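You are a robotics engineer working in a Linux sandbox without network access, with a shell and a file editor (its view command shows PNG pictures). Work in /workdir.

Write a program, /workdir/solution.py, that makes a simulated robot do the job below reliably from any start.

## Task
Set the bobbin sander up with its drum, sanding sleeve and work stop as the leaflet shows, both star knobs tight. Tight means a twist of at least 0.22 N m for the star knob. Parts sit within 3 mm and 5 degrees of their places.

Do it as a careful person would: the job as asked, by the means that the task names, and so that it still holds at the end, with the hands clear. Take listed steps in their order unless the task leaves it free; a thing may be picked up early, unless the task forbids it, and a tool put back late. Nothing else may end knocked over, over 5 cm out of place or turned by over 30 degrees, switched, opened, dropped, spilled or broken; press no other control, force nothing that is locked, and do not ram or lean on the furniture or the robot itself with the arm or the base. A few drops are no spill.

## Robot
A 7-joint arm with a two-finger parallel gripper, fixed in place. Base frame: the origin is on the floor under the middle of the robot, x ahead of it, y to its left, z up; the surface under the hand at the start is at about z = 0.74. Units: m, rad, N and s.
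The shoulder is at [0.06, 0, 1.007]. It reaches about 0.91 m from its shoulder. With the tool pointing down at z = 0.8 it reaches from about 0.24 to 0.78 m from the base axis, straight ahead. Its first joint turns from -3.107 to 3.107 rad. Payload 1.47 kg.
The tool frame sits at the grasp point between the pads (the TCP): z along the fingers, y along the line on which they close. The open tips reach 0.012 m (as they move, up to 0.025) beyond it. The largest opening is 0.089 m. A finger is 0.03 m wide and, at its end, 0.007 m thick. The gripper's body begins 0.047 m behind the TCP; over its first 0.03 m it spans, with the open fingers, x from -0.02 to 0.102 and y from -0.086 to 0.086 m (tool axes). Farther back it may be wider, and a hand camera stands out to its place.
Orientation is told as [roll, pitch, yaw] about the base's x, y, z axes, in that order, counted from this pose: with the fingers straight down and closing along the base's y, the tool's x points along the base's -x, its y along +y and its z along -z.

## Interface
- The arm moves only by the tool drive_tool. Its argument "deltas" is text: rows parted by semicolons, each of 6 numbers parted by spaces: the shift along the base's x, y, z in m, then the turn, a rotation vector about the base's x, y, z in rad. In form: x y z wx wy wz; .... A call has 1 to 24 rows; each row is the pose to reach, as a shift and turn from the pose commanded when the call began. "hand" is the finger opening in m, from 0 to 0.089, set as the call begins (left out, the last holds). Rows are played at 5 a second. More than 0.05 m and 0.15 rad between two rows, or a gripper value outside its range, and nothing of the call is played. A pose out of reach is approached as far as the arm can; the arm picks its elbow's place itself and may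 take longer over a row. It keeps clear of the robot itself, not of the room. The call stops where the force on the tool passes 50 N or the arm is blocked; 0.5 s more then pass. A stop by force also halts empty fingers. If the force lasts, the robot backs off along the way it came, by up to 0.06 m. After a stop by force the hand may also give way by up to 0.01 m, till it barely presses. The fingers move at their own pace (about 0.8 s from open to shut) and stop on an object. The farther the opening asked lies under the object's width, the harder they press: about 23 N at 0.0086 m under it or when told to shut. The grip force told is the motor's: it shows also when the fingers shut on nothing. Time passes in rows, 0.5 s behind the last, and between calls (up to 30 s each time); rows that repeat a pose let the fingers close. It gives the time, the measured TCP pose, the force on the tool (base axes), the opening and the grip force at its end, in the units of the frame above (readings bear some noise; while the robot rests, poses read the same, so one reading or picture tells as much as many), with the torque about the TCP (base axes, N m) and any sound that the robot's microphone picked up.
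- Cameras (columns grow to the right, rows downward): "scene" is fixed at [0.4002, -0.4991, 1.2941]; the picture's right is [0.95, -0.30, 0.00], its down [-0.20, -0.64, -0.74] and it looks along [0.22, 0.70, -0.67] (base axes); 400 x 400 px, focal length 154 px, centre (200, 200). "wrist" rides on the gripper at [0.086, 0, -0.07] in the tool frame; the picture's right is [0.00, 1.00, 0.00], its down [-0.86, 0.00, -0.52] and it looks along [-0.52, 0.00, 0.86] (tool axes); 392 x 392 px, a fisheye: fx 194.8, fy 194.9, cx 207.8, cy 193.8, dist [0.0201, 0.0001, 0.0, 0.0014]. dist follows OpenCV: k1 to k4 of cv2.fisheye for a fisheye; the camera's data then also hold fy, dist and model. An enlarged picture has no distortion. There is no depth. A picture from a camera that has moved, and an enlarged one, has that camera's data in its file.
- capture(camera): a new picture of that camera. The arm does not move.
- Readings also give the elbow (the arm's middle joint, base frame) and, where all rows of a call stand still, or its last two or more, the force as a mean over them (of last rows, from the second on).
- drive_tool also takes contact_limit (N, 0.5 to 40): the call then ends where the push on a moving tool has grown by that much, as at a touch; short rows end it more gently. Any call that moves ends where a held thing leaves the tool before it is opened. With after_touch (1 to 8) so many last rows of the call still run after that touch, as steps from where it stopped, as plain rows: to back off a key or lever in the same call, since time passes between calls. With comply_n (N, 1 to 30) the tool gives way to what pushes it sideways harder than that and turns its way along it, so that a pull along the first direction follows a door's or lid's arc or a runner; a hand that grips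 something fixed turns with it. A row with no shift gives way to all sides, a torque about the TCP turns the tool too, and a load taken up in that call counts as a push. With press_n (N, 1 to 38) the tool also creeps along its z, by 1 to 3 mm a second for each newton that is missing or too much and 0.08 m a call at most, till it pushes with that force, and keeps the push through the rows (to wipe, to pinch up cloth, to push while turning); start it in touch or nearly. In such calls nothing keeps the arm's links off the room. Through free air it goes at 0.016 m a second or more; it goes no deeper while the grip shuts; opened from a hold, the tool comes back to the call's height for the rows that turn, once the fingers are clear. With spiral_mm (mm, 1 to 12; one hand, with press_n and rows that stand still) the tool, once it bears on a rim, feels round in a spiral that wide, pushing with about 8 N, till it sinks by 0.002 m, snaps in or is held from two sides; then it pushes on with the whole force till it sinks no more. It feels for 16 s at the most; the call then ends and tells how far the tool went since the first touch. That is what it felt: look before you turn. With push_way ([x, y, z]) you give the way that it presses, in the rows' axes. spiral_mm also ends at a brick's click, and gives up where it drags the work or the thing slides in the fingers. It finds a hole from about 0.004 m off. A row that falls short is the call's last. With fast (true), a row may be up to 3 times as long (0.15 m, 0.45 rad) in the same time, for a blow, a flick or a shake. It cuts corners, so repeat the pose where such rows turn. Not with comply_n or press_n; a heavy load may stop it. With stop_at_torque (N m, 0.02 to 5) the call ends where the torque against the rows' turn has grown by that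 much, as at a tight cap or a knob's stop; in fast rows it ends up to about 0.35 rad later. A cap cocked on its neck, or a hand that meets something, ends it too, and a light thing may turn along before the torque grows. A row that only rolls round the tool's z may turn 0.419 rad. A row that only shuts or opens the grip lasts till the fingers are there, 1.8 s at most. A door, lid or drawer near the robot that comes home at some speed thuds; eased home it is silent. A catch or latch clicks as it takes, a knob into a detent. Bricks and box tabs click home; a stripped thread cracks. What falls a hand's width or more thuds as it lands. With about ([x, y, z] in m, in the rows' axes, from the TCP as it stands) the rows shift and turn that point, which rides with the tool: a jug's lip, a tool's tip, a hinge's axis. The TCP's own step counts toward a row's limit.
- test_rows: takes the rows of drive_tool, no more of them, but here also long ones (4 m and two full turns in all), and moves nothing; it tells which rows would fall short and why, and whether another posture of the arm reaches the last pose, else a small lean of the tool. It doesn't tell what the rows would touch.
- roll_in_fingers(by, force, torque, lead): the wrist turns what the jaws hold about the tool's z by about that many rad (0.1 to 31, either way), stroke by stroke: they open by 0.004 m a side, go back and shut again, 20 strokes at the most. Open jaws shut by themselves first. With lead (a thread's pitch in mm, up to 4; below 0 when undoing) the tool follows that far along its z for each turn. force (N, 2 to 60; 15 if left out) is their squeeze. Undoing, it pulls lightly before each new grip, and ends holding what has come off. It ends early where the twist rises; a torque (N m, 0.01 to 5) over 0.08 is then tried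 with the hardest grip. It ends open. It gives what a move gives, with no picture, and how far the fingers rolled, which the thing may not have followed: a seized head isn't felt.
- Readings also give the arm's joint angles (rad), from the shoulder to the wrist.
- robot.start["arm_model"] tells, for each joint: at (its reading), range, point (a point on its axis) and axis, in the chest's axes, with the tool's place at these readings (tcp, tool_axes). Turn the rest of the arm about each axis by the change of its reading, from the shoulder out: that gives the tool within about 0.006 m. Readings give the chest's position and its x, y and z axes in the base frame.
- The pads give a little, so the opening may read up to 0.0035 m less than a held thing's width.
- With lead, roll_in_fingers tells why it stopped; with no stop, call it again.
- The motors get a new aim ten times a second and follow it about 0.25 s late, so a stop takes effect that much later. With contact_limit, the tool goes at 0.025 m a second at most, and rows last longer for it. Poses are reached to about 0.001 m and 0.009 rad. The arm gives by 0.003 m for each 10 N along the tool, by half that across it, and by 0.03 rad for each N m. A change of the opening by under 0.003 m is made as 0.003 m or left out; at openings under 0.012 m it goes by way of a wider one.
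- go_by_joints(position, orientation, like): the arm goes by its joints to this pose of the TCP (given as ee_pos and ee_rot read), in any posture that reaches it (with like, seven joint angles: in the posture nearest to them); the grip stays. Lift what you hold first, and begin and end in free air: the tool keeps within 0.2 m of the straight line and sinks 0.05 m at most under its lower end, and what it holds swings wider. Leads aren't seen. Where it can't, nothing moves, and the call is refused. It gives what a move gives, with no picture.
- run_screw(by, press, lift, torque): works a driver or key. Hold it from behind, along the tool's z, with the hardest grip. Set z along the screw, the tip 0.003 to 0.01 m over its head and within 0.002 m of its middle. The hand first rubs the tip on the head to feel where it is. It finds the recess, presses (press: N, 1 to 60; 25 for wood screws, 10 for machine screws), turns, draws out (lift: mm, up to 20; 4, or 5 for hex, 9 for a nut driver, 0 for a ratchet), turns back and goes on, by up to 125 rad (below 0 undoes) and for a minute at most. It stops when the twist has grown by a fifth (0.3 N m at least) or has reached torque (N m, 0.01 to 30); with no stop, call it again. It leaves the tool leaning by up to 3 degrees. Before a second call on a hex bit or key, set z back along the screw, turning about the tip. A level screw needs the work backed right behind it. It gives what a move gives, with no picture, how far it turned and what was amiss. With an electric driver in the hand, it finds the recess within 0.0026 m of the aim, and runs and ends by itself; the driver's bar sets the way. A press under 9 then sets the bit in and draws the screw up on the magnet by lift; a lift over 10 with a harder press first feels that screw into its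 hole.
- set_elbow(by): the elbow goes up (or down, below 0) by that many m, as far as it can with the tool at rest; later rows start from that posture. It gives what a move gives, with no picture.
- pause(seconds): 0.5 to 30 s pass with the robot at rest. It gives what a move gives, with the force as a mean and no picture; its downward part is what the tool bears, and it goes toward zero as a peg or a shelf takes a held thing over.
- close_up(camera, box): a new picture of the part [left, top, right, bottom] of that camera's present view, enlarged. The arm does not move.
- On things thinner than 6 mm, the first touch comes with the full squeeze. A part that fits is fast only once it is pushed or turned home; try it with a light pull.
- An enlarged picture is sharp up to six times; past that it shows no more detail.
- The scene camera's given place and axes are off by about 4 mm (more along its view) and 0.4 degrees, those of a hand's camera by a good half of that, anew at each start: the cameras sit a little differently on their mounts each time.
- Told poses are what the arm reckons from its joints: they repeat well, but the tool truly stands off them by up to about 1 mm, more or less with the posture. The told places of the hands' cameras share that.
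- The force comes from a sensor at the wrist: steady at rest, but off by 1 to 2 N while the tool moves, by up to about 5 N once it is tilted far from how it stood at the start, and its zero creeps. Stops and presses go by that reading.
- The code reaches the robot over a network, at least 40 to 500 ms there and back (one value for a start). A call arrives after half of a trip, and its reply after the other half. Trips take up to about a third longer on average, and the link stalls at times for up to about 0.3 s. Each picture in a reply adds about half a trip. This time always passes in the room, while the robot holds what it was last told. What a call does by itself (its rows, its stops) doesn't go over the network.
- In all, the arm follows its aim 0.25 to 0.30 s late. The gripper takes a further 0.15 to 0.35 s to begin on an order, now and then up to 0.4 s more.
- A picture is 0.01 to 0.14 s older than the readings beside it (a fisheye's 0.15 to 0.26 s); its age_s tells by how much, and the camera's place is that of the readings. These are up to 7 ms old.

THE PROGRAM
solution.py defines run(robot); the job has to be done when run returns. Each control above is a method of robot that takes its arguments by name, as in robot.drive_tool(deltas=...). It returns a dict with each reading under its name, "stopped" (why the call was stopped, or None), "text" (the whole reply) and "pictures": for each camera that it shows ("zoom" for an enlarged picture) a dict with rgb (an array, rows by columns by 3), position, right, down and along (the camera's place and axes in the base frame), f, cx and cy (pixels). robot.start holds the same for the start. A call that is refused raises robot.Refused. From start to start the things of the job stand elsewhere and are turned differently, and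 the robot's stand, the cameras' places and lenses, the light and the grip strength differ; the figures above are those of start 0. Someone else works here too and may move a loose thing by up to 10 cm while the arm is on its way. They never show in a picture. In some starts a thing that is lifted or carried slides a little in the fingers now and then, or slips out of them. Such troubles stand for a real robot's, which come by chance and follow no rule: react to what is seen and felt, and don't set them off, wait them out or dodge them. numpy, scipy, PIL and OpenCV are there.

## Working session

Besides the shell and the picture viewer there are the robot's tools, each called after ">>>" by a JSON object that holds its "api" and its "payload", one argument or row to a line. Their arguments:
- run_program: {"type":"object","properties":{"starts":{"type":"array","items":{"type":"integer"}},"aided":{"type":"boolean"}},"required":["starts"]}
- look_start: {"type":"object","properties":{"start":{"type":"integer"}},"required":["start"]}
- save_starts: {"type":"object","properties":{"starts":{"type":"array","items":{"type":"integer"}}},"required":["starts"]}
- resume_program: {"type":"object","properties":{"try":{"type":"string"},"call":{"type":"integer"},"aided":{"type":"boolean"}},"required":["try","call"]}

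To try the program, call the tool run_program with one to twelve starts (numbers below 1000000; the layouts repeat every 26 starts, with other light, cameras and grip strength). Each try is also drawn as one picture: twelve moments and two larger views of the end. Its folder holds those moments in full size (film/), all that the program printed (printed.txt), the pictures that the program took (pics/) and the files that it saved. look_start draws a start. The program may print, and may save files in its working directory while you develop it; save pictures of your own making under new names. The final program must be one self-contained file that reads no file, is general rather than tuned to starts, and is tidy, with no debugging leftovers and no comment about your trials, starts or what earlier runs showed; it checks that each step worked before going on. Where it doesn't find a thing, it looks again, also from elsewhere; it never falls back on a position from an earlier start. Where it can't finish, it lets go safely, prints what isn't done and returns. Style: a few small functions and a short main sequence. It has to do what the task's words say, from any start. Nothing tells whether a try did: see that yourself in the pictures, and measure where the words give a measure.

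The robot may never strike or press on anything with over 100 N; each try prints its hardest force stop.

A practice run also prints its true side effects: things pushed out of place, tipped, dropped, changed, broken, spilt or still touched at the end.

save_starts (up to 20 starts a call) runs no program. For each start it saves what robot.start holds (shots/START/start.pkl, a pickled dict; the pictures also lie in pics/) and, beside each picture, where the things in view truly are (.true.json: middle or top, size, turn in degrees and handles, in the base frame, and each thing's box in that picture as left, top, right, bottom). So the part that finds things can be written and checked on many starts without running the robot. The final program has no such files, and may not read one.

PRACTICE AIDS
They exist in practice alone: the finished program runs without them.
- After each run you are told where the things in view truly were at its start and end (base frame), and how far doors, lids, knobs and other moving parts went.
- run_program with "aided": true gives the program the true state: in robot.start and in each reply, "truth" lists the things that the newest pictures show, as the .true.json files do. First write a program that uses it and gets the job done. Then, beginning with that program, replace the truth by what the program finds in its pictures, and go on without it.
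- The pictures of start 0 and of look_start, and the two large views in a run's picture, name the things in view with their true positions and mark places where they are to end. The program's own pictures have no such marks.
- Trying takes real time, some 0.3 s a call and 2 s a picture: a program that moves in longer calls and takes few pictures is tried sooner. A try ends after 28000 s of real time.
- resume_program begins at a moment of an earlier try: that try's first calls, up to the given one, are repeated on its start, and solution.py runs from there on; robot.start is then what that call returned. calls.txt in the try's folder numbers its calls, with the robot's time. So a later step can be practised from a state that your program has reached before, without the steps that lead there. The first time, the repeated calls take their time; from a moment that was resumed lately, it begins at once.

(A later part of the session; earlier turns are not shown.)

View /tmp/a.png

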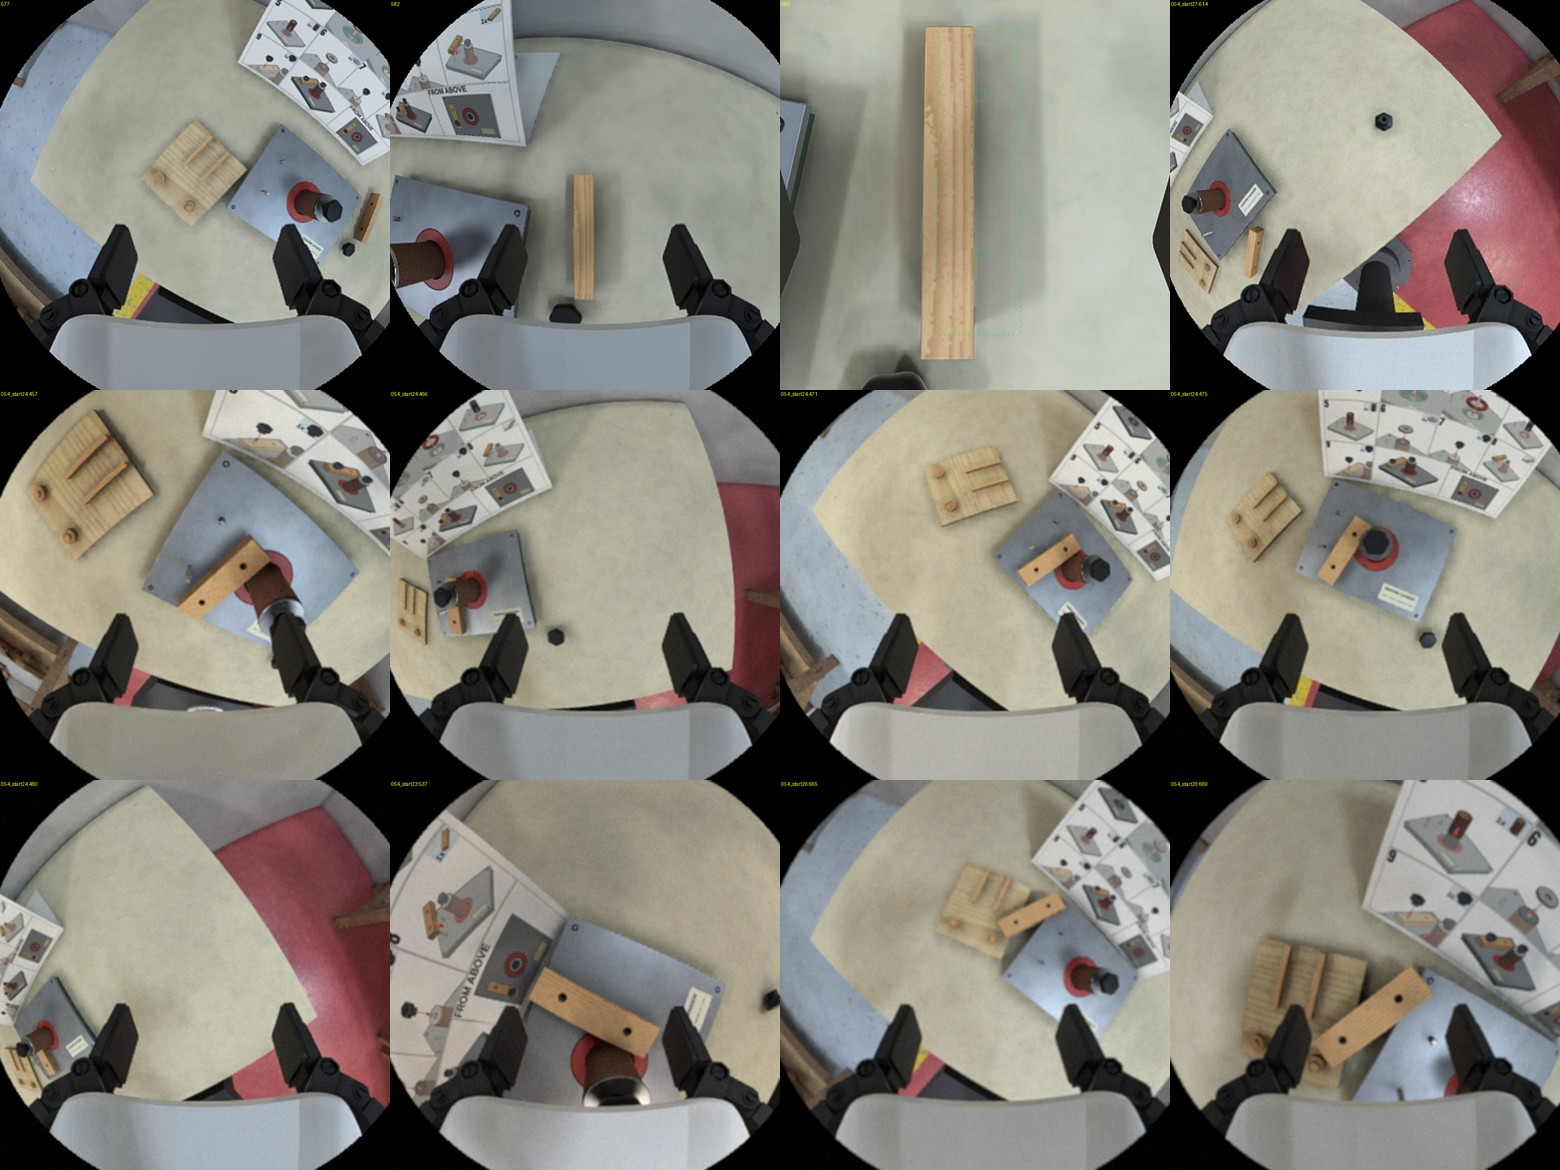

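```bash
cd /workdir; F='drive\|pause\|close_up\|colour\|spot \|go_by\|capture\|check\|roll_'; for a in "20:lower washer" "21:upper washer" "26:throat ring" "20:stud"; do s=${a%%:*}; echo "== $a"; grep -n "DROP ${a#*:}" -A260 runs/054_start$s/log.txt | grep -v "$F" | sed 's/^[0-9]*-//' | cut -c1-175 | awk '!(/NOTE/ && seen[$0]++)' | awk '/STEP|held/{exit} {print}' | head -34; done; grep -n "REFUSED" -B3 -A3 runs/054_start22/log.txt | cut -c1-260
```

```text
== 20:lower washer
83:    DROP lower washer at [0.4746 0.543  0.7983] of 2 26
TROUBLE the lower washer was let go in practice
    NOTE drum washer [0.478, 0.544, 0.769] tilt 10
    NOTE throat ring [0.552, 0.528, 0.766] tilt 0
    NOTE drum washer [0.442, 0.551, 0.765] tilt 0
    hold washer 0.0 [0.6659 0.9619 0.7863 0.609  0.7    0.0001] (0.068,) 0.169
    close washer @74 [0.4411 0.5505 0.7644] q=0.76 tilt=[-3.2 -2.1] | true [0.442, 0.551, 0.765] tilt 0 yaw -126.0 err=[-0.9 -0.5 -0.6]
    hold washer NONE
    drag [ 0.6665  0.9675  0.7979 -0.4439  0.7     0.    ] [-0.026  0.015  0.   ]
TROUBLE the washer had to be drawn clear
    NOTE drum washer [0.453, 0.552, 0.769] tilt 9
    NOTE drum washer [0.418, 0.566, 0.765] tilt 0
    hold washer 3.0 [ 0.6844  0.9184  0.7898 -1.093   0.7    -0.    ] (0.068,) 0.095
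    close washer @100 [0.4518 0.5521 0.7673] q=0.90 tilt=[10.6  1.1] | true [0.453, 0.552, 0.769] tilt 9 yaw -143.0 err=[-1.2  0.1 -1.7]
    hold washer 1.5 [ 0.6791  0.9449  0.7856  1.3803  0.8238 -0.1939] (0.061,) 0.005
    between washer @110 [0.453  0.552  0.7675] q=0.85 tilt=[ 5.1 -2.1] | true [0.453, 0.552, 0.769] tilt 9 yaw -143.0 err=[ 0.  -0.  -1.5]
== 21:upper washer
545:    DROP upper washer at [0.5882 0.3096 0.795 ] of 7 22
TROUBLE the upper washer was let go in practice
    NOTE drum washer [0.588, 0.299, 0.752] tilt 20
    hold washer 0.0 [0.6036 0.5032 0.7815 1.0676 0.7001 0.    ] (0.068,) 0.177
    close washer @367 [0.5874 0.2978 0.743 ] q=0.45 tilt=[ 0. -0.] | true [0.588, 0.299, 0.752] tilt 20 yaw -112.0 err=[-0.6 -1.2 -9. ]
    hold washer 0.0 [0.591  0.481  0.792  0.9153 0.7001 0.    ] (0.068,) 0.21
    close washer @377 [0.5873 0.299  0.743 ] q=0.57 tilt=[-0.  0.] | true [0.588, 0.299, 0.752] tilt 20 yaw -112.0 err=[-0.7  0.  -9. ]
    hold washer 4.4 [ 0.6037  0.5084  0.7671 -2.0792  0.3501 -0.    ] (0.068,) 0.074
    between washer @385 [0.5878 0.2998 0.7507] q=0.92 tilt=[  3.3 -20.8] | true [0.588, 0.299, 0.752] tilt 20 yaw -112.0 err=[-0.2  0.8 -1.3]
TROUBLE the washer does not lie between the fingers as expected
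    hold washer 0.0 [ 0.6036  0.5047  0.7798  1.0661  0.7001 -0.    ] (0.068,) 0.177
    close washer @404 [0.5877 0.298  0.743 ] q=0.41 tilt=[-0. -0.] | true [0.588, 0.299, 0.752] tilt 20 yaw -112.0 err=[-0.3 -1.  -9. ]
    hold washer 0.0 [0.5927 0.4841 0.7896 1.0867 0.7001 0.    ] (0.068,) 0.185
    close washer @416 [0.5876 0.2988 0.743 ] q=0.48 tilt=[-0.  0.] | true [0.588, 0.299, 0.752] tilt 20 yaw -112.0 err=[-0.4 -0.2 -9. ]
    hold washer 7.4 [ 0.6039  0.5079  0.7671 -2.0787  0.3501 -0.    ] (0.068,) 0.074
    between washer @425 [0.5878 0.2997 0.7507] q=0.94 tilt=[  3. -21.] | true [0.588, 0.299, 0.752] tilt 20 yaw -112.0 err=[-0.2  0.7 -1.3]
TROUBLE the washer does not lie between the fingers as expected
    hold washer 0.0 [ 0.6034  0.5048  0.78    1.066   0.7001 -0.    ] (0.068,) 0.177
    close washer @444 [0.5874 0.2977 0.743 ] q=0.45 tilt=[-0. -0.] | true [0.588, 0.299, 0.752] tilt 20 yaw -112.0 err=[-0.6 -1.3 -9. ]
    hold washer 10.4 [ 0.6031  0.5065  0.7671 -2.0772  0.3498 -0.    ] (0.068,) 0.075
    between washer @452 [0.5878 0.297  0.743 ] q=0.08 tilt=[-0. -0.] | true [0.588, 0.299, 0.752] tilt 20 yaw -112.0 err=[-0.2 -2.  -9. ]
TROUBLE the washer does not lie between the fingers as expected
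    hold washer 0.0 [0.6038 0.5047 0.7797 1.0661 0.7001 0.    ] (0.068,) 0.177
    close washer @470 [0.5872 0.2982 0.743 ] q=0.41 tilt=[ 0. -0.] | true [0.588, 0.299, 0.752] tilt 20 yaw -112.0 err=[-0.8 -0.8 -9. ]
    hold washer 0.0 [0.5915 0.4776 0.7922 1.0932 0.7001 0.    ] (0.068,) 0.186
    unseen washer @480 [0.5858 0.277  0.769 ] q=0.08 tilt=[-0. -0.] | true [0.588, 0.299, 0.752] tilt 20 yaw -112.0 err=[ -2.2 -22.   17. ]
    hold washer 3.0 [0.6056 0.5139 0.7735 1.0569 0.7    0.    ] (0.068,) 0.175
    close washer @485 [0.5873 0.297  0.743 ] q=0.53 tilt=[ 0. -0.] | true [0.588, 0.299, 0.752] tilt 20 yaw -112.0 err=[-0.7 -2.  -9. ]
    hold washer 13.4 [ 0.6027  0.5055  0.7671 -2.0763  0.3499  0.    ] (0.068,) 0.075
    drag [ 0.6052  0.513   0.7703 -0.513   0.      0.    ] [ 0.026 -0.015  0.   ]
TROUBLE the washer had to be drawn clear
    NOTE drum washer [0.614, 0.282, 0.743] tilt 0
== 26:throat ring
131:    DROP throat ring at [0.5818 0.3316 0.7892] of 3 19
TROUBLE the throat ring was let go in practice
    NOTE drum washer [0.473, 0.403, 0.765] tilt 0
    NOTE throat ring [0.578, 0.319, 0.759] tilt 11
    hold throat ring 0.0 [ 0.5955  0.6098  0.7927  0.0882  0.8001 -0.0003] (0.034,) 0.27
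    close throat ring @99 [0.5765 0.3186 0.7596] q=0.95 tilt=[  3.  -11.3] | true [0.578, 0.319, 0.759] tilt 11 yaw -86.0 err=[-1.5 -0.4  0.6]
    hold throat ring 0.0 [ 0.6415  0.5617  0.7903 -1.5194  0.6091 -0.1029] (0.034,) 0.1
    between throat ring @106 [0.5751 0.3188 0.7531] q=0.87 tilt=[  3.  -11.4] | true [0.578, 0.319, 0.759] tilt 11 yaw -86.0 err=[-2.9 -0.2 -5.9]
TROUBLE the throat ring does not lie between the fingers as expected
    hold throat ring 0.0 [ 0.6021  0.6116  0.7919 -0.0881  0.8001 -0.0001] (0.034,) 0.264
    close throat ring @128 [0.5767 0.3189 0.7591] q=0.95 tilt=[  3.  -11.4] | true [0.578, 0.319, 0.759] tilt 11 yaw -86.0 err=[-1.3 -0.1  0.1]
    hold throat ring 0.0 [ 0.5783  0.5887  0.789  -2.1447  0.5991  0.0718] (0.034,) 0.04
    between throat ring @135 [0.5773 0.3199 0.7532] q=0.85 tilt=[  3.  -11.4] | true [0.578, 0.319, 0.759] tilt 11 yaw -86.0 err=[-0.7  0.9 -5.8]
TROUBLE the throat ring does not lie between the fingers as expected
    hold throat ring 0.0 [ 0.5958  0.61    0.7925  0.0879  0.8    -0.0003] (0.034,) 0.27
    close throat ring @157 [0.5767 0.3187 0.7597] q=0.93 tilt=[  3.  -11.4] | true [0.578, 0.319, 0.759] tilt 11 yaw -86.0 err=[-1.3 -0.3  0.7]
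    hold throat ring 0.0 [ 0.6435  0.5435  0.7882 -1.7664  0.5939 -0.0277] (0.034,) 0.046
    between throat ring @164 [0.5748 0.3192 0.7532] q=0.78 tilt=[  2.9 -11.4] | true [0.578, 0.319, 0.759] tilt 11 yaw -86.0 err=[-3.2  0.2 -5.8]
TROUBLE the throat ring does not lie between the fingers as expected
    hold throat ring 0.0 [ 0.5953  0.6102  0.7921  0.0877  0.8001 -0.0002] (0.034,) 0.271
    close throat ring @187 [0.5764 0.3185 0.7595] q=0.95 tilt=[  3.1 -11.4] | true [0.578, 0.319, 0.759] tilt 11 yaw -86.0 err=[-1.6 -0.5  0.5]
    hold throat ring 0.0 [ 0.5672  0.5454  0.7837 -1.4824  0.6091 -0.1078] (0.034,) 0.178
    drag [ 0.6268  0.6026  0.7966 -0.079   0.      0.    ] [ 0.015 -0.026  0.   ]
TROUBLE the throat ring had to be drawn clear
    NOTE throat ring [0.588, 0.301, 0.755] tilt 14
    hold throat ring 0.0 [0.6377 0.483  0.7876 1.0878 0.8    0.    ] (0.034,) 0.144
    close throat ring @212 [0.5874 0.3018 0.754 ] q=0.91 tilt=[  4.3 -13.4] | true [0.588, 0.301, 0.755] tilt 14 yaw -86.0 err=[-0.6  0.8 -1. ]
    hold throat ring 0.0 [ 0.6417  0.5302  0.7852 -1.4626  0.5689 -0.1139] (0.034,) 0.111
    between throat ring @221 [0.5873 0.3017 0.7549] q=0.85 tilt=[  4.2 -13.4] | true [0.588, 0.301, 0.755] tilt 14 yaw -86.0 err=[-0.7  0.7 -0.1]
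== 20:stud
946:    DROP stud's star knob at [0.4891 0.174  0.8202] of 17 28
TROUBLE the stud's star knob was let go in practice
    NOTE star knob [0.364, 0.169, 0.758] tilt 90
    close star knob @655 [0.364  0.1691 0.7582] q=0.75 tilt=[-56.6  -8.7] | true [0.364, 0.169, 0.758] tilt 90 yaw 99.0 err=[0.  0.1 0.2]
    hold star knob NONE
    drag [0.3423 0.5137 0.8005 0.0099 0.     0.    ] [0.026 0.015 0.   ]
TROUBLE the star knob had to be drawn clear
    NOTE star knob [0.389, 0.183, 0.758] tilt 90
    close star knob @680 [0.3888 0.1836 0.7582] q=0.84 tilt=[-56.6  -8.8] | true [0.389, 0.183, 0.758] tilt 90 yaw 99.0 err=[-0.2  0.6  0.2]
    hold star knob NONE
    drag [0.371  0.5149 0.8005 0.0087 0.     0.    ] [0.026 0.015 0.   ]
TROUBLE the star knob had to be drawn clear
    NOTE star knob [0.415, 0.198, 0.758] tilt 90
    close star knob @705 [0.4148 0.199  0.7582] q=0.90 tilt=[-56.6  -8.7] | true [0.415, 0.198, 0.758] tilt 90 yaw 99.0 err=[-0.2  1.   0.2]
    hold star knob 8.6 [ 0.3866  0.5307  0.769  -0.3776  0.9709 -0.0002] (0.056,) 0.453
    between star knob @712 [0.4138 0.1985 0.7593] q=0.61 tilt=[-56.7  -8.2] | true [0.415, 0.198, 0.758] tilt 90 yaw 99.0 err=[-1.2  0.5  1.3]
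TROUBLE the stud's star knob needs another hold
    NOTE star knob [0.416, 0.198, 0.772] tilt 90
    setdown [ 0.5101  0.8649  0.7792  0.0077 -0.6     0.    ] 0 [0.384  0.38   0.7535]
    NOTE star knob [0.384, 0.379, 0.769] tilt 0
    NOTE star knob [0.384, 0.379, 0.754] tilt 0
    NOTE star knob [0.384, 0.379, 0.753] tilt 0
    close star knob @752 [0.3827 0.3784 0.7535] q=0.99 tilt=[0. 0.] | true [0.384, 0.379, 0.753] tilt 0 yaw 80.0 err=[-1.3 -0.6  0.5]
    hold star knob 0.0 [ 0.4974  0.8647  0.7758 -0.5088 -0.0001  0.0001] (0.056,) 0.227
    between star knob @759 [0.383  0.3789 0.7535] q=0.73 tilt=[0.1 0. ] | true [0.384, 0.379, 0.753] tilt 0 yaw 80.0 err=[-1.  -0.1  0.5]
568-  #361 drive {'hand': 0.0618, 'n': 6} t=654.3 p=[0.552, 0.0588, 0.8733] r=[0.0, 0.691, -2.798] F=[-0.4, 1.4, 0.1] T=[-0.17, -0.05, -0.12] w=0.062 g=0.1 J=[2.5, -0.1, -2.2, 2.4, 1.8, -0.0, -1.9] mean force: [-0.33, 1.45, -0.08]
569-  #362 drive {'n': 2} t=655.5 p=[0.5524, 0.0587, 0.9184] r=[0.002, 0.689, -2.798] F=[-0.4, 1.5, -0.3] T=[-0.17, -0.08, -0.12] w=0.062 g=0.2 J=[2.4, 0.1, -2.2, 2.5, 1.4, 0.2, -1.4] 
570-  #363 drive {'hand': 0.089, 'n': 11} t=659.4 p=[0.5063, 0.0532, 1.1002] r=[-0.003, 0.705, -3.018] F=[-0.1, 1.6, -0.2] T=[-0.18, -0.04, -0.14] w=0.0888 g=0.1 J=[1.9, 1.2, -2.3, 2.4, 1.3, 1.2, -0.9] 
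571:  #364 go_by_joints REFUSED it found no way there; nothing moved
572-TROUBLE the robot refused a call: it found no way there; nothing moved
573-  #365 pause {'seconds': 0.5} t=660.5 p=[0.5064, 0.0534, 1.1002] r=[-0.003, 0.705, -3.018] F=[-0.1, 1.5, -0.3] T=[-0.17, -0.04, -0.13] w=0.0888 g=0.0 J=[1.9, 1.2, -2.3, 2.4, 1.3, 1.2, -0.9] mean force: [-0.13, 1.57, -0.21]
574-  #366 capture
```

```bash
cd /workdir; ls; ls dev; wc -l dev/[a-z]_*.py; cat dev/build.sh; cat dev/params.txt; ls runs | tail -30
```

```text
__pycache__
dev
pics
runs
shots
solution.py
start0
a_core.py
b_sander.py
base0.py
build.sh
c_parts.py
d_bench.py
dbg.py
e_moves.py
ends.py
ex1.py
ex10.py
ex11.py
ex12.py
ex13.py
ex14.py
ex2.py
ex3.py
ex4.py
ex5.py
ex6.py
ex7.py
ex8.py
ex9.py
expo.py
f_take.py
g_fit.py
lay.py
lg
lint.py
meas1.py
params.txt
pics.py
show.py
sm
syn.py
tl.py
tools.py
z_main.py
  354 dev/a_core.py
  146 dev/b_sander.py
  144 dev/c_parts.py
  251 dev/d_bench.py
   99 dev/e_moves.py
  270 dev/f_take.py
  253 dev/g_fit.py
   19 dev/z_main.py
 1536 total
#!/bin/bash
# build.sh [final] : joins the pieces into solution.py
cd /workdir/dev
if [ "$1" = final ]; then cat [a-y]_*.py z_main.py | grep -v '  #D$' | python3 -c "
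import re,sys
s=sys.stdin.read()
s=re.sub(r'\n+(# -{20})',r'\n\n\n\1',s); s=re.sub(r'\n{4,}','\n\n\n',s)
sys.stdout.write(s.rstrip()+'\n')" > ../solution.py
else cat [a-y]_*.py dbg.py ${1:-z_main.py} > ../solution.py; fi
python3 -m py_compile ../solution.py && wc -l ../solution.py
SEED=1;CHANCE=0.75;WHICH=range(8)
046_start41
046_start42
046_start43
047_start36
047_start41
048_start36
049_start36
050_start36
051_start44
051_start45
051_start46
051_start47
051_start48
051_start49
051_start50
051_start51
051_start52
051_start53
051_start54
051_start55
052_start49
053_start49
054_start20
054_start21
054_start22
054_start23
054_start24
054_start25
054_start26
054_start27
```

```bash
cd /workdir; cat dev/a_core.py dev/b_sander.py
```

```text
"""Sets up the bobbin sander in the leaflet's order, guided by the wrist camera and the force sensor.

The arm finds the sander and calibrates itself on the plate's corner screws. Each part is then found by its colour
and outline, gripped, measured in the fingers, lowered over its post by feel and checked on its seat; the knobs are
screwed down to a set twist. After a mishap the step starts again from a fresh look.
"""
from collections import namedtuple
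from contextlib import suppress
from functools import lru_cache
from itertools import product

import cv2
import numpy as np
from scipy.optimize import least_squares
from scipy.spatial.transform import Rotation

TABLE_Z = 0.74
SHOULDER = np.array([0.06, 0.0, 1.007])
DOWN = np.diag([-1.0, 1.0, -1.0])
UP = np.array([0.0, 0.0, 1.0])
OPEN = 0.089


class Trouble(Exception):
    """A step did not work out."""


# A picture that shows too little can also make the arithmetic on it fail.
MISHAPS = (Trouble, ValueError, IndexError, cv2.error)


# ---------------------------------------------------------------- geometry

def frame(position=(0, 0, 0), turn=(0, 0, 0)):
    """A pose as a 4 x 4 matrix, from a position and a rotation vector or matrix."""
    pose = np.eye(4)
    pose[:3, :3] = turn if np.ndim(turn) == 2 else Rotation.from_rotvec(turn).as_matrix()
    pose[:3, 3] = position
    return pose


def apply(pose, points):
    return np.asarray(points, float) @ pose[:3, :3].T + pose[:3, 3]


def apply_all(poses, points):
    return np.einsum("kij,nj->kni", poses[:, :3, :3], points) + poses[:, None, :3, 3]


def inverse(pose):
    return np.linalg.inv(pose)


def shifted(pose, shift):
    return frame(shift) @ pose


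def raised(pose, height):
    return shifted(pose, height * UP)


def nudged(pose, change):
    """A pose shifted and turned about its own origin by six numbers in the room's axes."""
    return frame(pose[:3, 3] + change[:3], Rotation.from_rotvec(change[3:]).as_matrix() @ pose[:3, :3])


def turn_between(start, goal):
    return Rotation.from_matrix(goal[:3, :3] @ start[:3, :3].T).as_rotvec()


def distance(one, other):
    return np.linalg.norm(one[:3, 3] - other[:3, 3])


def wrap(angle):
    return (angle + np.pi) % (2 * np.pi) - np.pi


def bearing(point):
    return np.arctan2(point[1] - SHOULDER[1], point[0] - SHOULDER[0])


def radius_of(points):
    """How far points lie from the upright axis through the shoulder."""
    return np.linalg.norm((points - SHOULDER)[..., :2], axis=-1)


def hand_pose(position, facing, lean=0.0, roll=0.0):
    """The tool pointing down with its camera on the side `facing`; the fingers lean to that side."""
    return frame(position, Rotation.from_euler("xyz", [roll, lean, facing + np.pi]).as_matrix() @ DOWN)


def arm_terms(pose):
    """A hand's pose as the arm has it: radius, bearing, height, facing counted from the bearing, lean and roll."""
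    roll, lean, yaw = Rotation.from_matrix(pose[:3, :3] @ DOWN).as_euler("xyz")
    angle = bearing(pose[:3, 3])
    return np.array([radius_of(pose[:3, 3]), angle, pose[2, 3], wrap(yaw + np.pi - angle), lean, roll])


def arm_pose(radius, angle, height, facing=0.0, lean=0.0, roll=0.0):
    position = (SHOULDER[0] + radius * np.cos(angle), SHOULDER[1] + radius * np.sin(angle), height)
    return hand_pose(position, angle + facing, lean, roll)


def circle(radius, z=0.0, count=48):
    angles = np.linspace(0, 2 * np.pi, count, endpoint=False)
    return np.c_[radius * np.cos(angles), radius * np.sin(angles), np.full(count, z)]


def grid(*axes):
    return np.stack(np.meshgrid(*axes, indexing="ij"), -1).reshape(-1, len(axes))


# ---------------------------------------------------------------- the hand's shape, in tool axes

def tip_reach(width):
    """How far the pads reach beyond the TCP; they swing forward on their links as they close."""
    return np.sqrt(0.055 ** 2 - (width / 2 - 0.009) ** 2) - 0.03


def hand_boxes(width):
    """The fingers and the gripper's body as boxes, each given by two corners."""
    tip, half = tip_reach(width), width / 2
    finger = np.array([[[-0.016, half, tip - 0.041], [0.016, half + 0.007, tip]],
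                       [[-0.009, half + 0.006, tip - 0.05], [0.009, half + 0.014, tip - 0.007]],
                       [[-0.014, half - 0.001, tip - 0.056], [0.014, half + 0.018, tip - 0.038]],
                       [[-0.014, 0.6 * half + 0.002, -0.06], [0.014, half + 0.018, tip - 0.056]],
                       [[-0.007, half, -0.085], [0.007, 0.06 + 0.3 * width, tip - 0.055]]])
    body = [[[-0.025, -0.053, -0.08], [0.025, 0.053, -0.047]], [[-0.036, -0.053, -0.15], [0.036, 0.053, -0.08]]]
    return np.concatenate([finger, np.sort(finger * (1, -1, 1), axis=1), body])


@lru_cache(maxsize=64)
def hand_points(*widths):
    """Points on the hand at these openings, on its camera and on the wrist behind it."""
    extras = [[[-0.053, -0.03, -0.12], [-0.03, 0.03, -0.082]], [[0.075, -0.018, -0.092], [0.108, 0.018, -0.057]],
              [[0.03, -0.012, -0.12], [0.08, 0.012, -0.085]], [[-0.042, -0.042, -0.26], [0.042, 0.042, -0.15]]]
    boxes = np.unique(np.concatenate([hand_boxes(width) for width in widths] + [extras]), axis=0)
    points = []
    for low, high in boxes:
        spacing = 0.008 if high[2] > -0.1 else 0.02
        block = grid(*(np.linspace(a, b, int((b - a) / spacing) + 2) for a, b in zip(low, high)))
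        points.append(block[np.any((block == low) | (block == high), axis=1)])
    return np.concatenate(points)


def joint_motions(model, reading):
    """For each joint, how a small turn of it shifts and turns all that lies beyond it, in the room's axes."""
    link, motions = frame(reading["chest position"]), []
    for point, axis, at, angle in zip(model["point"], model["axis"], model["at"], reading["joint angles"]):
        way = link[:3, :3] @ axis
        motions.append(np.r_[np.cross(apply(link, point), way), way])
        link = link @ frame(point, np.multiply(axis, angle - at)) @ inverse(frame(point))
    return np.array(motions)


def corrected(told, motions, zeros):
    """The true pose for one that the arm reckons from joints whose zeros are off."""
    return frame(*np.split(zeros @ motions, 2)) @ told


def wrist_of(pose, flipped=False):
    """Where the wrist joint lies: behind the flange and off the tool's axis, toward the shoulder unless flipped."""
    flange = apply(pose, (0, 0, -0.247))
    aside = np.cross(pose[:3, 2], np.cross(SHOULDER - flange, pose[:3, 2]))
    return flange + (-0.076 if flipped else 0.076) * aside / np.linalg.norm(aside)


def arm_points(pose, points):
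    """Where these points of the hand lie in the room, along with the underside of the wrist."""
    wrist = wrist_of(pose)
    return np.r_[apply(pose, points), wrist + circle(0.05, -0.035, 16), wrist + circle(0.025, -0.055, 8)]


def reach_margin(pose, flipped=False):
    """By how much the wrist stays short of the arm's full stretch."""
    return 0.6488 - np.linalg.norm(wrist_of(pose, flipped) - SHOULDER)


def body_margin(pose):
    """By how much the wrist stays clear of the robot's own body."""
    return radius_of(wrist_of(pose)) - 0.155


def swing_margin(pose):
    """By how much the tool's axis stays off the posture in which four joints line up and a loaded arm swings."""
    return radius_of(apply(pose, (0, 0, -0.785))) - 0.1


def within_reach(pose):
    """The pose, drawn toward the shoulder if it is out of reach, and away from it if it is too near."""
    outward = (pose[:3, 3] - SHOULDER) * (1, 1, 0)
    while reach_margin(pose) < 0.004:
        pose = shifted(pose, -0.003 * outward)
    while body_margin(pose) < 0:
        pose = shifted(pose, 0.01 * outward)
    return pose


# ---------------------------------------------------------------- pictures

def lookup(image, pixels):
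    """The values of an image at pixel positions of any shape; 0 outside it."""
    count = pixels.size // 2
    flat = np.zeros(((count // 4096 + 1) * 4096, 2), np.float32)
    flat[:count] = pixels.reshape(-1, 2) - 0.5
    values = cv2.remap(image, flat.reshape(-1, 4096, 2), None, cv2.INTER_LINEAR)
    return values.reshape(len(flat), -1)[:count].reshape(pixels.shape[:-1] + image.shape[2:])


class View:
    """A picture of the wrist camera, with the camera's and the hand's poses."""

    def __init__(self, picture, arm):
        self.rgb = picture["rgb"].astype(np.float32)
        axes = np.array([picture["right"], picture["down"], picture["along"]]).T
        self.told = frame(picture["position"], Rotation.from_matrix(axes).as_matrix())
        self.told_hand, self.motions, self.width = arm.told, arm.motions, arm.width
        self.correct(arm.errors)
        self.focal = np.array([picture["f"], picture.get("fy", picture["f"])])
        self.centre = np.array([picture["cx"], picture["cy"]])
        self.dist = picture["dist"] if picture.get("model") == "fisheye" else None

    def correct(self, errors):
        """Allows for the errors of the joints' seven zeros and of the camera's mount."""
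        self.hand = corrected(self.told_hand, self.motions, errors[:7])
        self.pose = corrected(self.told, self.motions, errors[:7]) @ frame(errors[7:10], errors[10:13])

    @property
    def eye(self):
        return self.pose[:3, 3]

    def project(self, points):
        local = (np.asarray(points, float) - self.eye) @ self.pose[:3, :3]
        if self.dist is None:
            return local[..., :2] / np.maximum(local[..., 2:], 1e-4) * self.focal + self.centre
        across = np.hypot(local[..., 0], local[..., 1]) + 1e-12
        angle = np.arctan2(across, local[..., 2])
        bent = angle * np.polyval([*self.dist[::-1], 1], angle ** 2)
        return local[..., :2] * (bent / across)[..., None] * self.focal + self.centre

    def sample(self, image, points):
        return lookup(image, self.project(points))

    def shows(self, points):
        """Which points lie in the picture and clear of the hand's outline."""
        pixels = self.project(points)
        clear = np.all((pixels > 3) & (pixels < len(self.rgb) - 3), axis=-1)
        if self.dist is not None:
            clear &= np.linalg.norm(pixels - self.centre, axis=-1) < 1.05 * self.focal[0]
        eye = apply(inverse(self.hand), self.eye)
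        rays = apply(inverse(self.hand), points) - eye + 1e-12
        for low, high in hand_boxes(self.width):
            near, far = (low - 0.001 - eye) / rays, (high + 0.001 - eye) / rays
            clear &= np.maximum(np.minimum(near, far).max(-1), 0) > np.maximum(near, far).min(-1)
        return clear


# ---------------------------------------------------------------- the arm

class Arm:
    """The robot's controls in terms of poses, with the newest readings. While it holds a part, `load` is that part
    and `hold` the hand's pose in the part's frame."""

    def __init__(self, robot):
        self.robot = robot
        self.errors = np.zeros(13)
        self.load = self.hold = self.wide = None
        self.asked = OPEN
        self.read(robot.start)

    def read(self, reading):
        self.reading, self.width = reading, reading["grip_width"]
        self.told = frame(reading["ee_pos"], Rotation.from_euler("xyz", reading["ee_rot"]).as_matrix() @ DOWN)
        self.motions = joint_motions(self.robot.start["arm_model"], reading)

    @property
    def pose(self):
        return corrected(self.told, self.motions, self.errors[:7])

    @property
    def position(self):
        return self.pose[:3, 3]

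    def ask(self, control, **arguments):
        try:
            return getattr(self.robot, control)(**arguments)
        except self.robot.Refused as refusal:
            raise Trouble(f"the robot refused a call: {refusal}")

    def call(self, control, **arguments):
        """Runs a control that gives readings; tells why it was stopped, or None."""
        self.read(self.ask(control, **arguments))
        stopped = self.reading["stopped"]
        if self.load and (self.width < self.asked + 0.0012 or "left the tool" in (stopped or "")):
            part, self.load = self.load, None
            raise Trouble(f"the {part.name} slipped out of the fingers")
        return stopped

    def drive(self, rows, **options):
        text = "; ".join(" ".join(f"{value:.5f}" for value in row) for row in rows)
        return self.call("drive_tool", deltas=text, **options)

    def follow(self, poses, step=0.035, **options):
        """Goes through these poses in straight lines; tells why it stopped short, or None."""
        path, last = [], self.pose
        for pose in poses:
            way = np.r_[pose[:3, 3] - last[:3, 3], turn_between(last, pose)]
            count = int(max(np.linalg.norm(way[:3]) / step, np.linalg.norm(way[3:]) / 0.13)) + 1
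            path += [nudged(last, way * (row + 1) / count) for row in range(count)]
            last = pose
        while path:
            here = self.pose
            rows = [np.r_[pose[:3, 3] - here[:3, 3], turn_between(here, pose)] for pose in path[:20]]
            stopped = self.drive(rows, **options)
            if stopped or distance(self.pose, path[len(rows) - 1]) > 0.01:
                return stopped or "it fell short"
            path = path[20:]

    def move(self, goal, **options):
        return self.follow([goal], **options)

    def go_home(self, angle):
        """Goes by the joints to a high pose at this bearing, in the arm's plain posture."""
        pose = arm_pose(0.42, angle, 1.1, lean=0.35)
        self.call("go_by_joints", position=pose[:3, 3].tolist(), like=[angle, -0.5, 0, 2.2, 0, 1.1, 0],
                  orientation=Rotation.from_matrix(pose[:3, :3] @ DOWN).as_euler("xyz").tolist())

    def set_fingers(self, width):
        self.load, self.asked = None, width
        self.drive([np.zeros(6)] * 6, hand=width)

    def rest(self):
        """Waits until the arm has come to rest."""
        for _ in range(6):
            before = self.pose
            self.call("pause", seconds=0.5)
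            if distance(before, self.pose) < 0.00025 and np.linalg.norm(turn_between(before, self.pose)) < 0.0025:
                break

    def look(self):
        self.rest()
        self.wide = View(self.ask("capture", camera="wrist")["pictures"]["wrist"], self)
        return self.wide

    def zoom(self, points):
        """An enlarged picture of what the last look showed around these points."""
        pixels = self.wide.project(points)
        middle, half = (pixels.min(0) + pixels.max(0)) / 2, np.maximum(np.ptp(pixels, axis=0) / 2 + 4, 50)
        box = np.clip(np.r_[middle - half, middle + half], 0, len(self.wide.rgb))
        picture = self.ask("close_up", camera="wrist", box=[int(round(edge)) for edge in box])
        return View(picture["pictures"]["zoom"], self)


# ---------------------------------------------------------------- colours

def table_colour(view):
    """The usual colour of the table top in this view: the most common one within the arm's reach."""
    radius, angle = grid(np.arange(0.3, 0.75, 0.015), np.arange(-0.7, 1.4, 0.03)).T
    spots = np.c_[SHOULDER[0] + radius * np.cos(angle), radius * np.sin(angle), np.full(len(angle), TABLE_Z)]
    colours = view.sample(view.rgb, spots)
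    colours = colours[colours.min(1) > 70]
    tint = np.log(colours[:, ::2] / colours[:, 1:2])
    votes = [np.sum(np.abs(tint - one).max(1) < 0.025) for one in tint[::8]]
    return np.median(colours[np.abs(tint - tint[::8][np.argmax(votes)]).max(1) < 0.035], axis=0)


def ramp(value, off, on):
    return np.clip((value - off) / (on - off), 0, 1)


def colour_map(view, table, colour):
    """How much each pixel looks like this colour, from 0 to 1, judged against the table's colour."""
    logs = np.log(cv2.GaussianBlur(view.rgb, (0, 0), 0.6) / table + 0.03).astype(np.float32)
    light, red, blue = np.exp(logs[..., 1]), logs[..., 0] - logs[..., 1], logs[..., 2] - logs[..., 1]
    if colour == "green":
        return ramp(red, -0.18, -0.3)
    if colour == "plate":
        return ramp(blue - red, 0.1, 0.18) * ramp(light, 0.25, 0.35) * ramp(red, -0.3, -0.2)
    if colour == "red":
        return ramp(red, 0.4, 0.6) * ramp(blue, -0.14, -0.06)
    if colour == "brown":
        return ramp(red - blue, 0.14, 0.26) * ramp(light, 0.66, 0.52) * ramp(red, 0.7, 0.55)
    if colour == "wood":
        glare = ramp(view.rgb[..., 0], 245, 254)
        return ramp(red - blue + 0.1 * glare, 0.14, 0.26) * ramp(light, 0.22, 0.36) * ramp(red, 0.36, 0.28)
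    if colour == "black":
        return ramp(light - 0.8 * np.clip(blue, 0, 0.2), 0.56, 0.42) * ramp(np.abs(red + 0.03), 0.24, 0.16)
    if colour == "steel":
        return ramp(blue - red, -0.02, 0.05) * ramp(light, 0.2, 0.3) * ramp(red, -0.28, -0.18)
    if colour == "paper":
        return ramp(blue - red, 0.05, 0.11) * ramp(light, 0.7, 0.9)
    return ramp(np.abs(blue - red + 0.03), 0.14, 0.1) * ramp(light, 0.5, 0.65) * ramp(np.abs(red), 0.16, 0.1)


# ---------------------------------------------------------------- the sander
# Its frame lies on the spindle's axis in the top of the plate, x to the back and y toward the stud.

PLATE_HEIGHT = 0.026
PLATE_HALF = np.array([0.11, 0.145])
PLATE = grid(*(np.linspace(-half, half, 9) for half in PLATE_HALF), [0.0])
SCREWS = grid([-0.098, 0.098], [-0.133, 0.133], [0.0])
HOLE_SPACING = 0.076
SPINDLE_TIP = np.array([0.0, 0.0, 0.101])
STUD_TIP = np.array([-HOLE_SPACING / 2, 0.1, 0.037])
PIN_TIP = np.array([HOLE_SPACING / 2, 0.1, 0.016])


def spot_sander(view, table):
    """The rough pose of the sander from its green well and grey plate; None if it is not in view."""
    green, plate = colour_map(view, table, "green"), colour_map(view, table, "plate")
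    spots = grid(np.arange(-0.1, 0.9, 0.004), np.arange(-0.6, 0.8, 0.004), [TABLE_Z + PLATE_HEIGHT])
    well = np.r_[circle(0.02, count=8), circle(0.04, count=16)]
    score = (view.sample(green, spots[:, None] + well).mean(1)
             * view.sample(plate, spots[:, None] + circle(0.055, count=16)).mean(1))
    if score.max() < 0.3:
        return None
    centre = spots[score > 0.9 * score.max()].mean(0)
    rim = np.r_[grid([-1, 1], np.linspace(-1, 1, 15), [0]), grid(np.linspace(-1, 1, 11), [-1, 1], [0])]

    def match(pose):
        inner, outer = (view.sample(plate, apply(pose, rim * np.r_[PLATE_HALF + gap, 0])).mean()
                        for gap in (-0.005, 0.008))
        return inner - outer

    return max((frame(centre, (bearing(centre) + yaw) * UP) for yaw in np.arange(-1.57, 1.57, 0.015)), key=match)


def find_screws(view, sander, reach=0.006):
    """The corner screws that the view shows near their expected places, as (screw, ray in camera axes)."""
    cell = 0.0004
    steps = np.arange(-17, 18) * cell
    disc = ramp(np.hypot(*np.meshgrid(steps, steps)), 0.0036, 0.0048).astype(np.float32)
    half = 17 + int(reach / cell)
    steps = np.arange(-half, half + 1) * cell
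    found = []
    for screw in SCREWS:
        patch = view.sample(view.rgb, apply(sander, screw + grid(steps, steps, [0.0]))).mean(1)
        score = cv2.matchTemplate(patch.reshape(len(steps), -1), disc, cv2.TM_CCOEFF_NORMED)
        i, j = np.unravel_index(score.argmax(), score.shape)
        if score[i, j] > 0.72 and 0 < min(i, j) and max(i, j) < len(score) - 1:
            peak = np.array([i + summit(*score[i - 1:i + 2, j]), j + summit(*score[i, j - 1:j + 2])])
            spot = apply(sander, screw + np.r_[(peak - len(score) // 2) * cell, 0])
            found.append((screw, apply(inverse(view.pose), spot)))
    return found


def summit(before, peak, after):
    """Where a parabola through three equally spaced values peaks, counted from the middle one."""
    return 0.5 * (before - after) / np.minimum(before - 2 * peak + after, -1e-9)


def screw_misses(camera, sander, screws):
    """By how many millimetres the camera's rays pass the screws."""
    misses = []
    for screw, ray in screws:
        local = apply(inverse(camera) @ sander, screw)
        misses.extend(1000 * np.cross(local, ray / np.linalg.norm(ray)))
    return misses


def calibrate(views, table):
    """Fits the errors of the arm and its camera, and the sander's pose, to the screws in several views; None if too
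    few are seen."""
    guesses = [guess for guess in (spot_sander(view, table) for view in views[::2]) if guess is not None]
    rough = max(guesses, key=lambda guess: sum(len(find_screws(view, guess, 0.014)) for view in views))
    usual = np.r_[[0.002] * 7, [0.003] * 3, [0.008] * 3]

    def adopt(x):
        for view in views:
            view.correct(x[:13])
        return nudged(rough, np.r_[x[13:15], 0, 0, 0, x[15]])

    def misses(x, sightings):
        sander = adopt(x)
        seen = [screw_misses(view.pose, sander, screws) for view, screws in zip(views, sightings)]
        return np.r_[np.concatenate(seen) / 0.3, x[:13] / usual]

    x = np.zeros(16)
    for reach in (0.014, 0.007, 0.004):
        sander = adopt(x)
        sightings = [find_screws(view, sander, reach) for view in views]
        if sum(len(screws) >= 2 for screws in sightings) < 4:
            return None
        x = least_squares(misses, x, x_scale=0.001, loss="soft_l1", args=(sightings,)).x
    return x[:13], adopt(x)


def sander_in(view, sander):
    """The sander's pose as one view has it, which takes out the arm's own errors in this posture."""
    screws = find_screws(view, sander)

    def misses(x):
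        return np.r_[np.array(screw_misses(view.pose, nudged(sander, np.r_[x[:3], 0, 0, x[3]]), screws)) / 0.2,
                     x / (0.001, 0.001, 0.0005, 0.004)]

    x = least_squares(misses, np.zeros(4), x_scale=0.001, loss="soft_l1").x
    return nudged(sander, np.r_[x[:3], 0, 0, x[3]])
```

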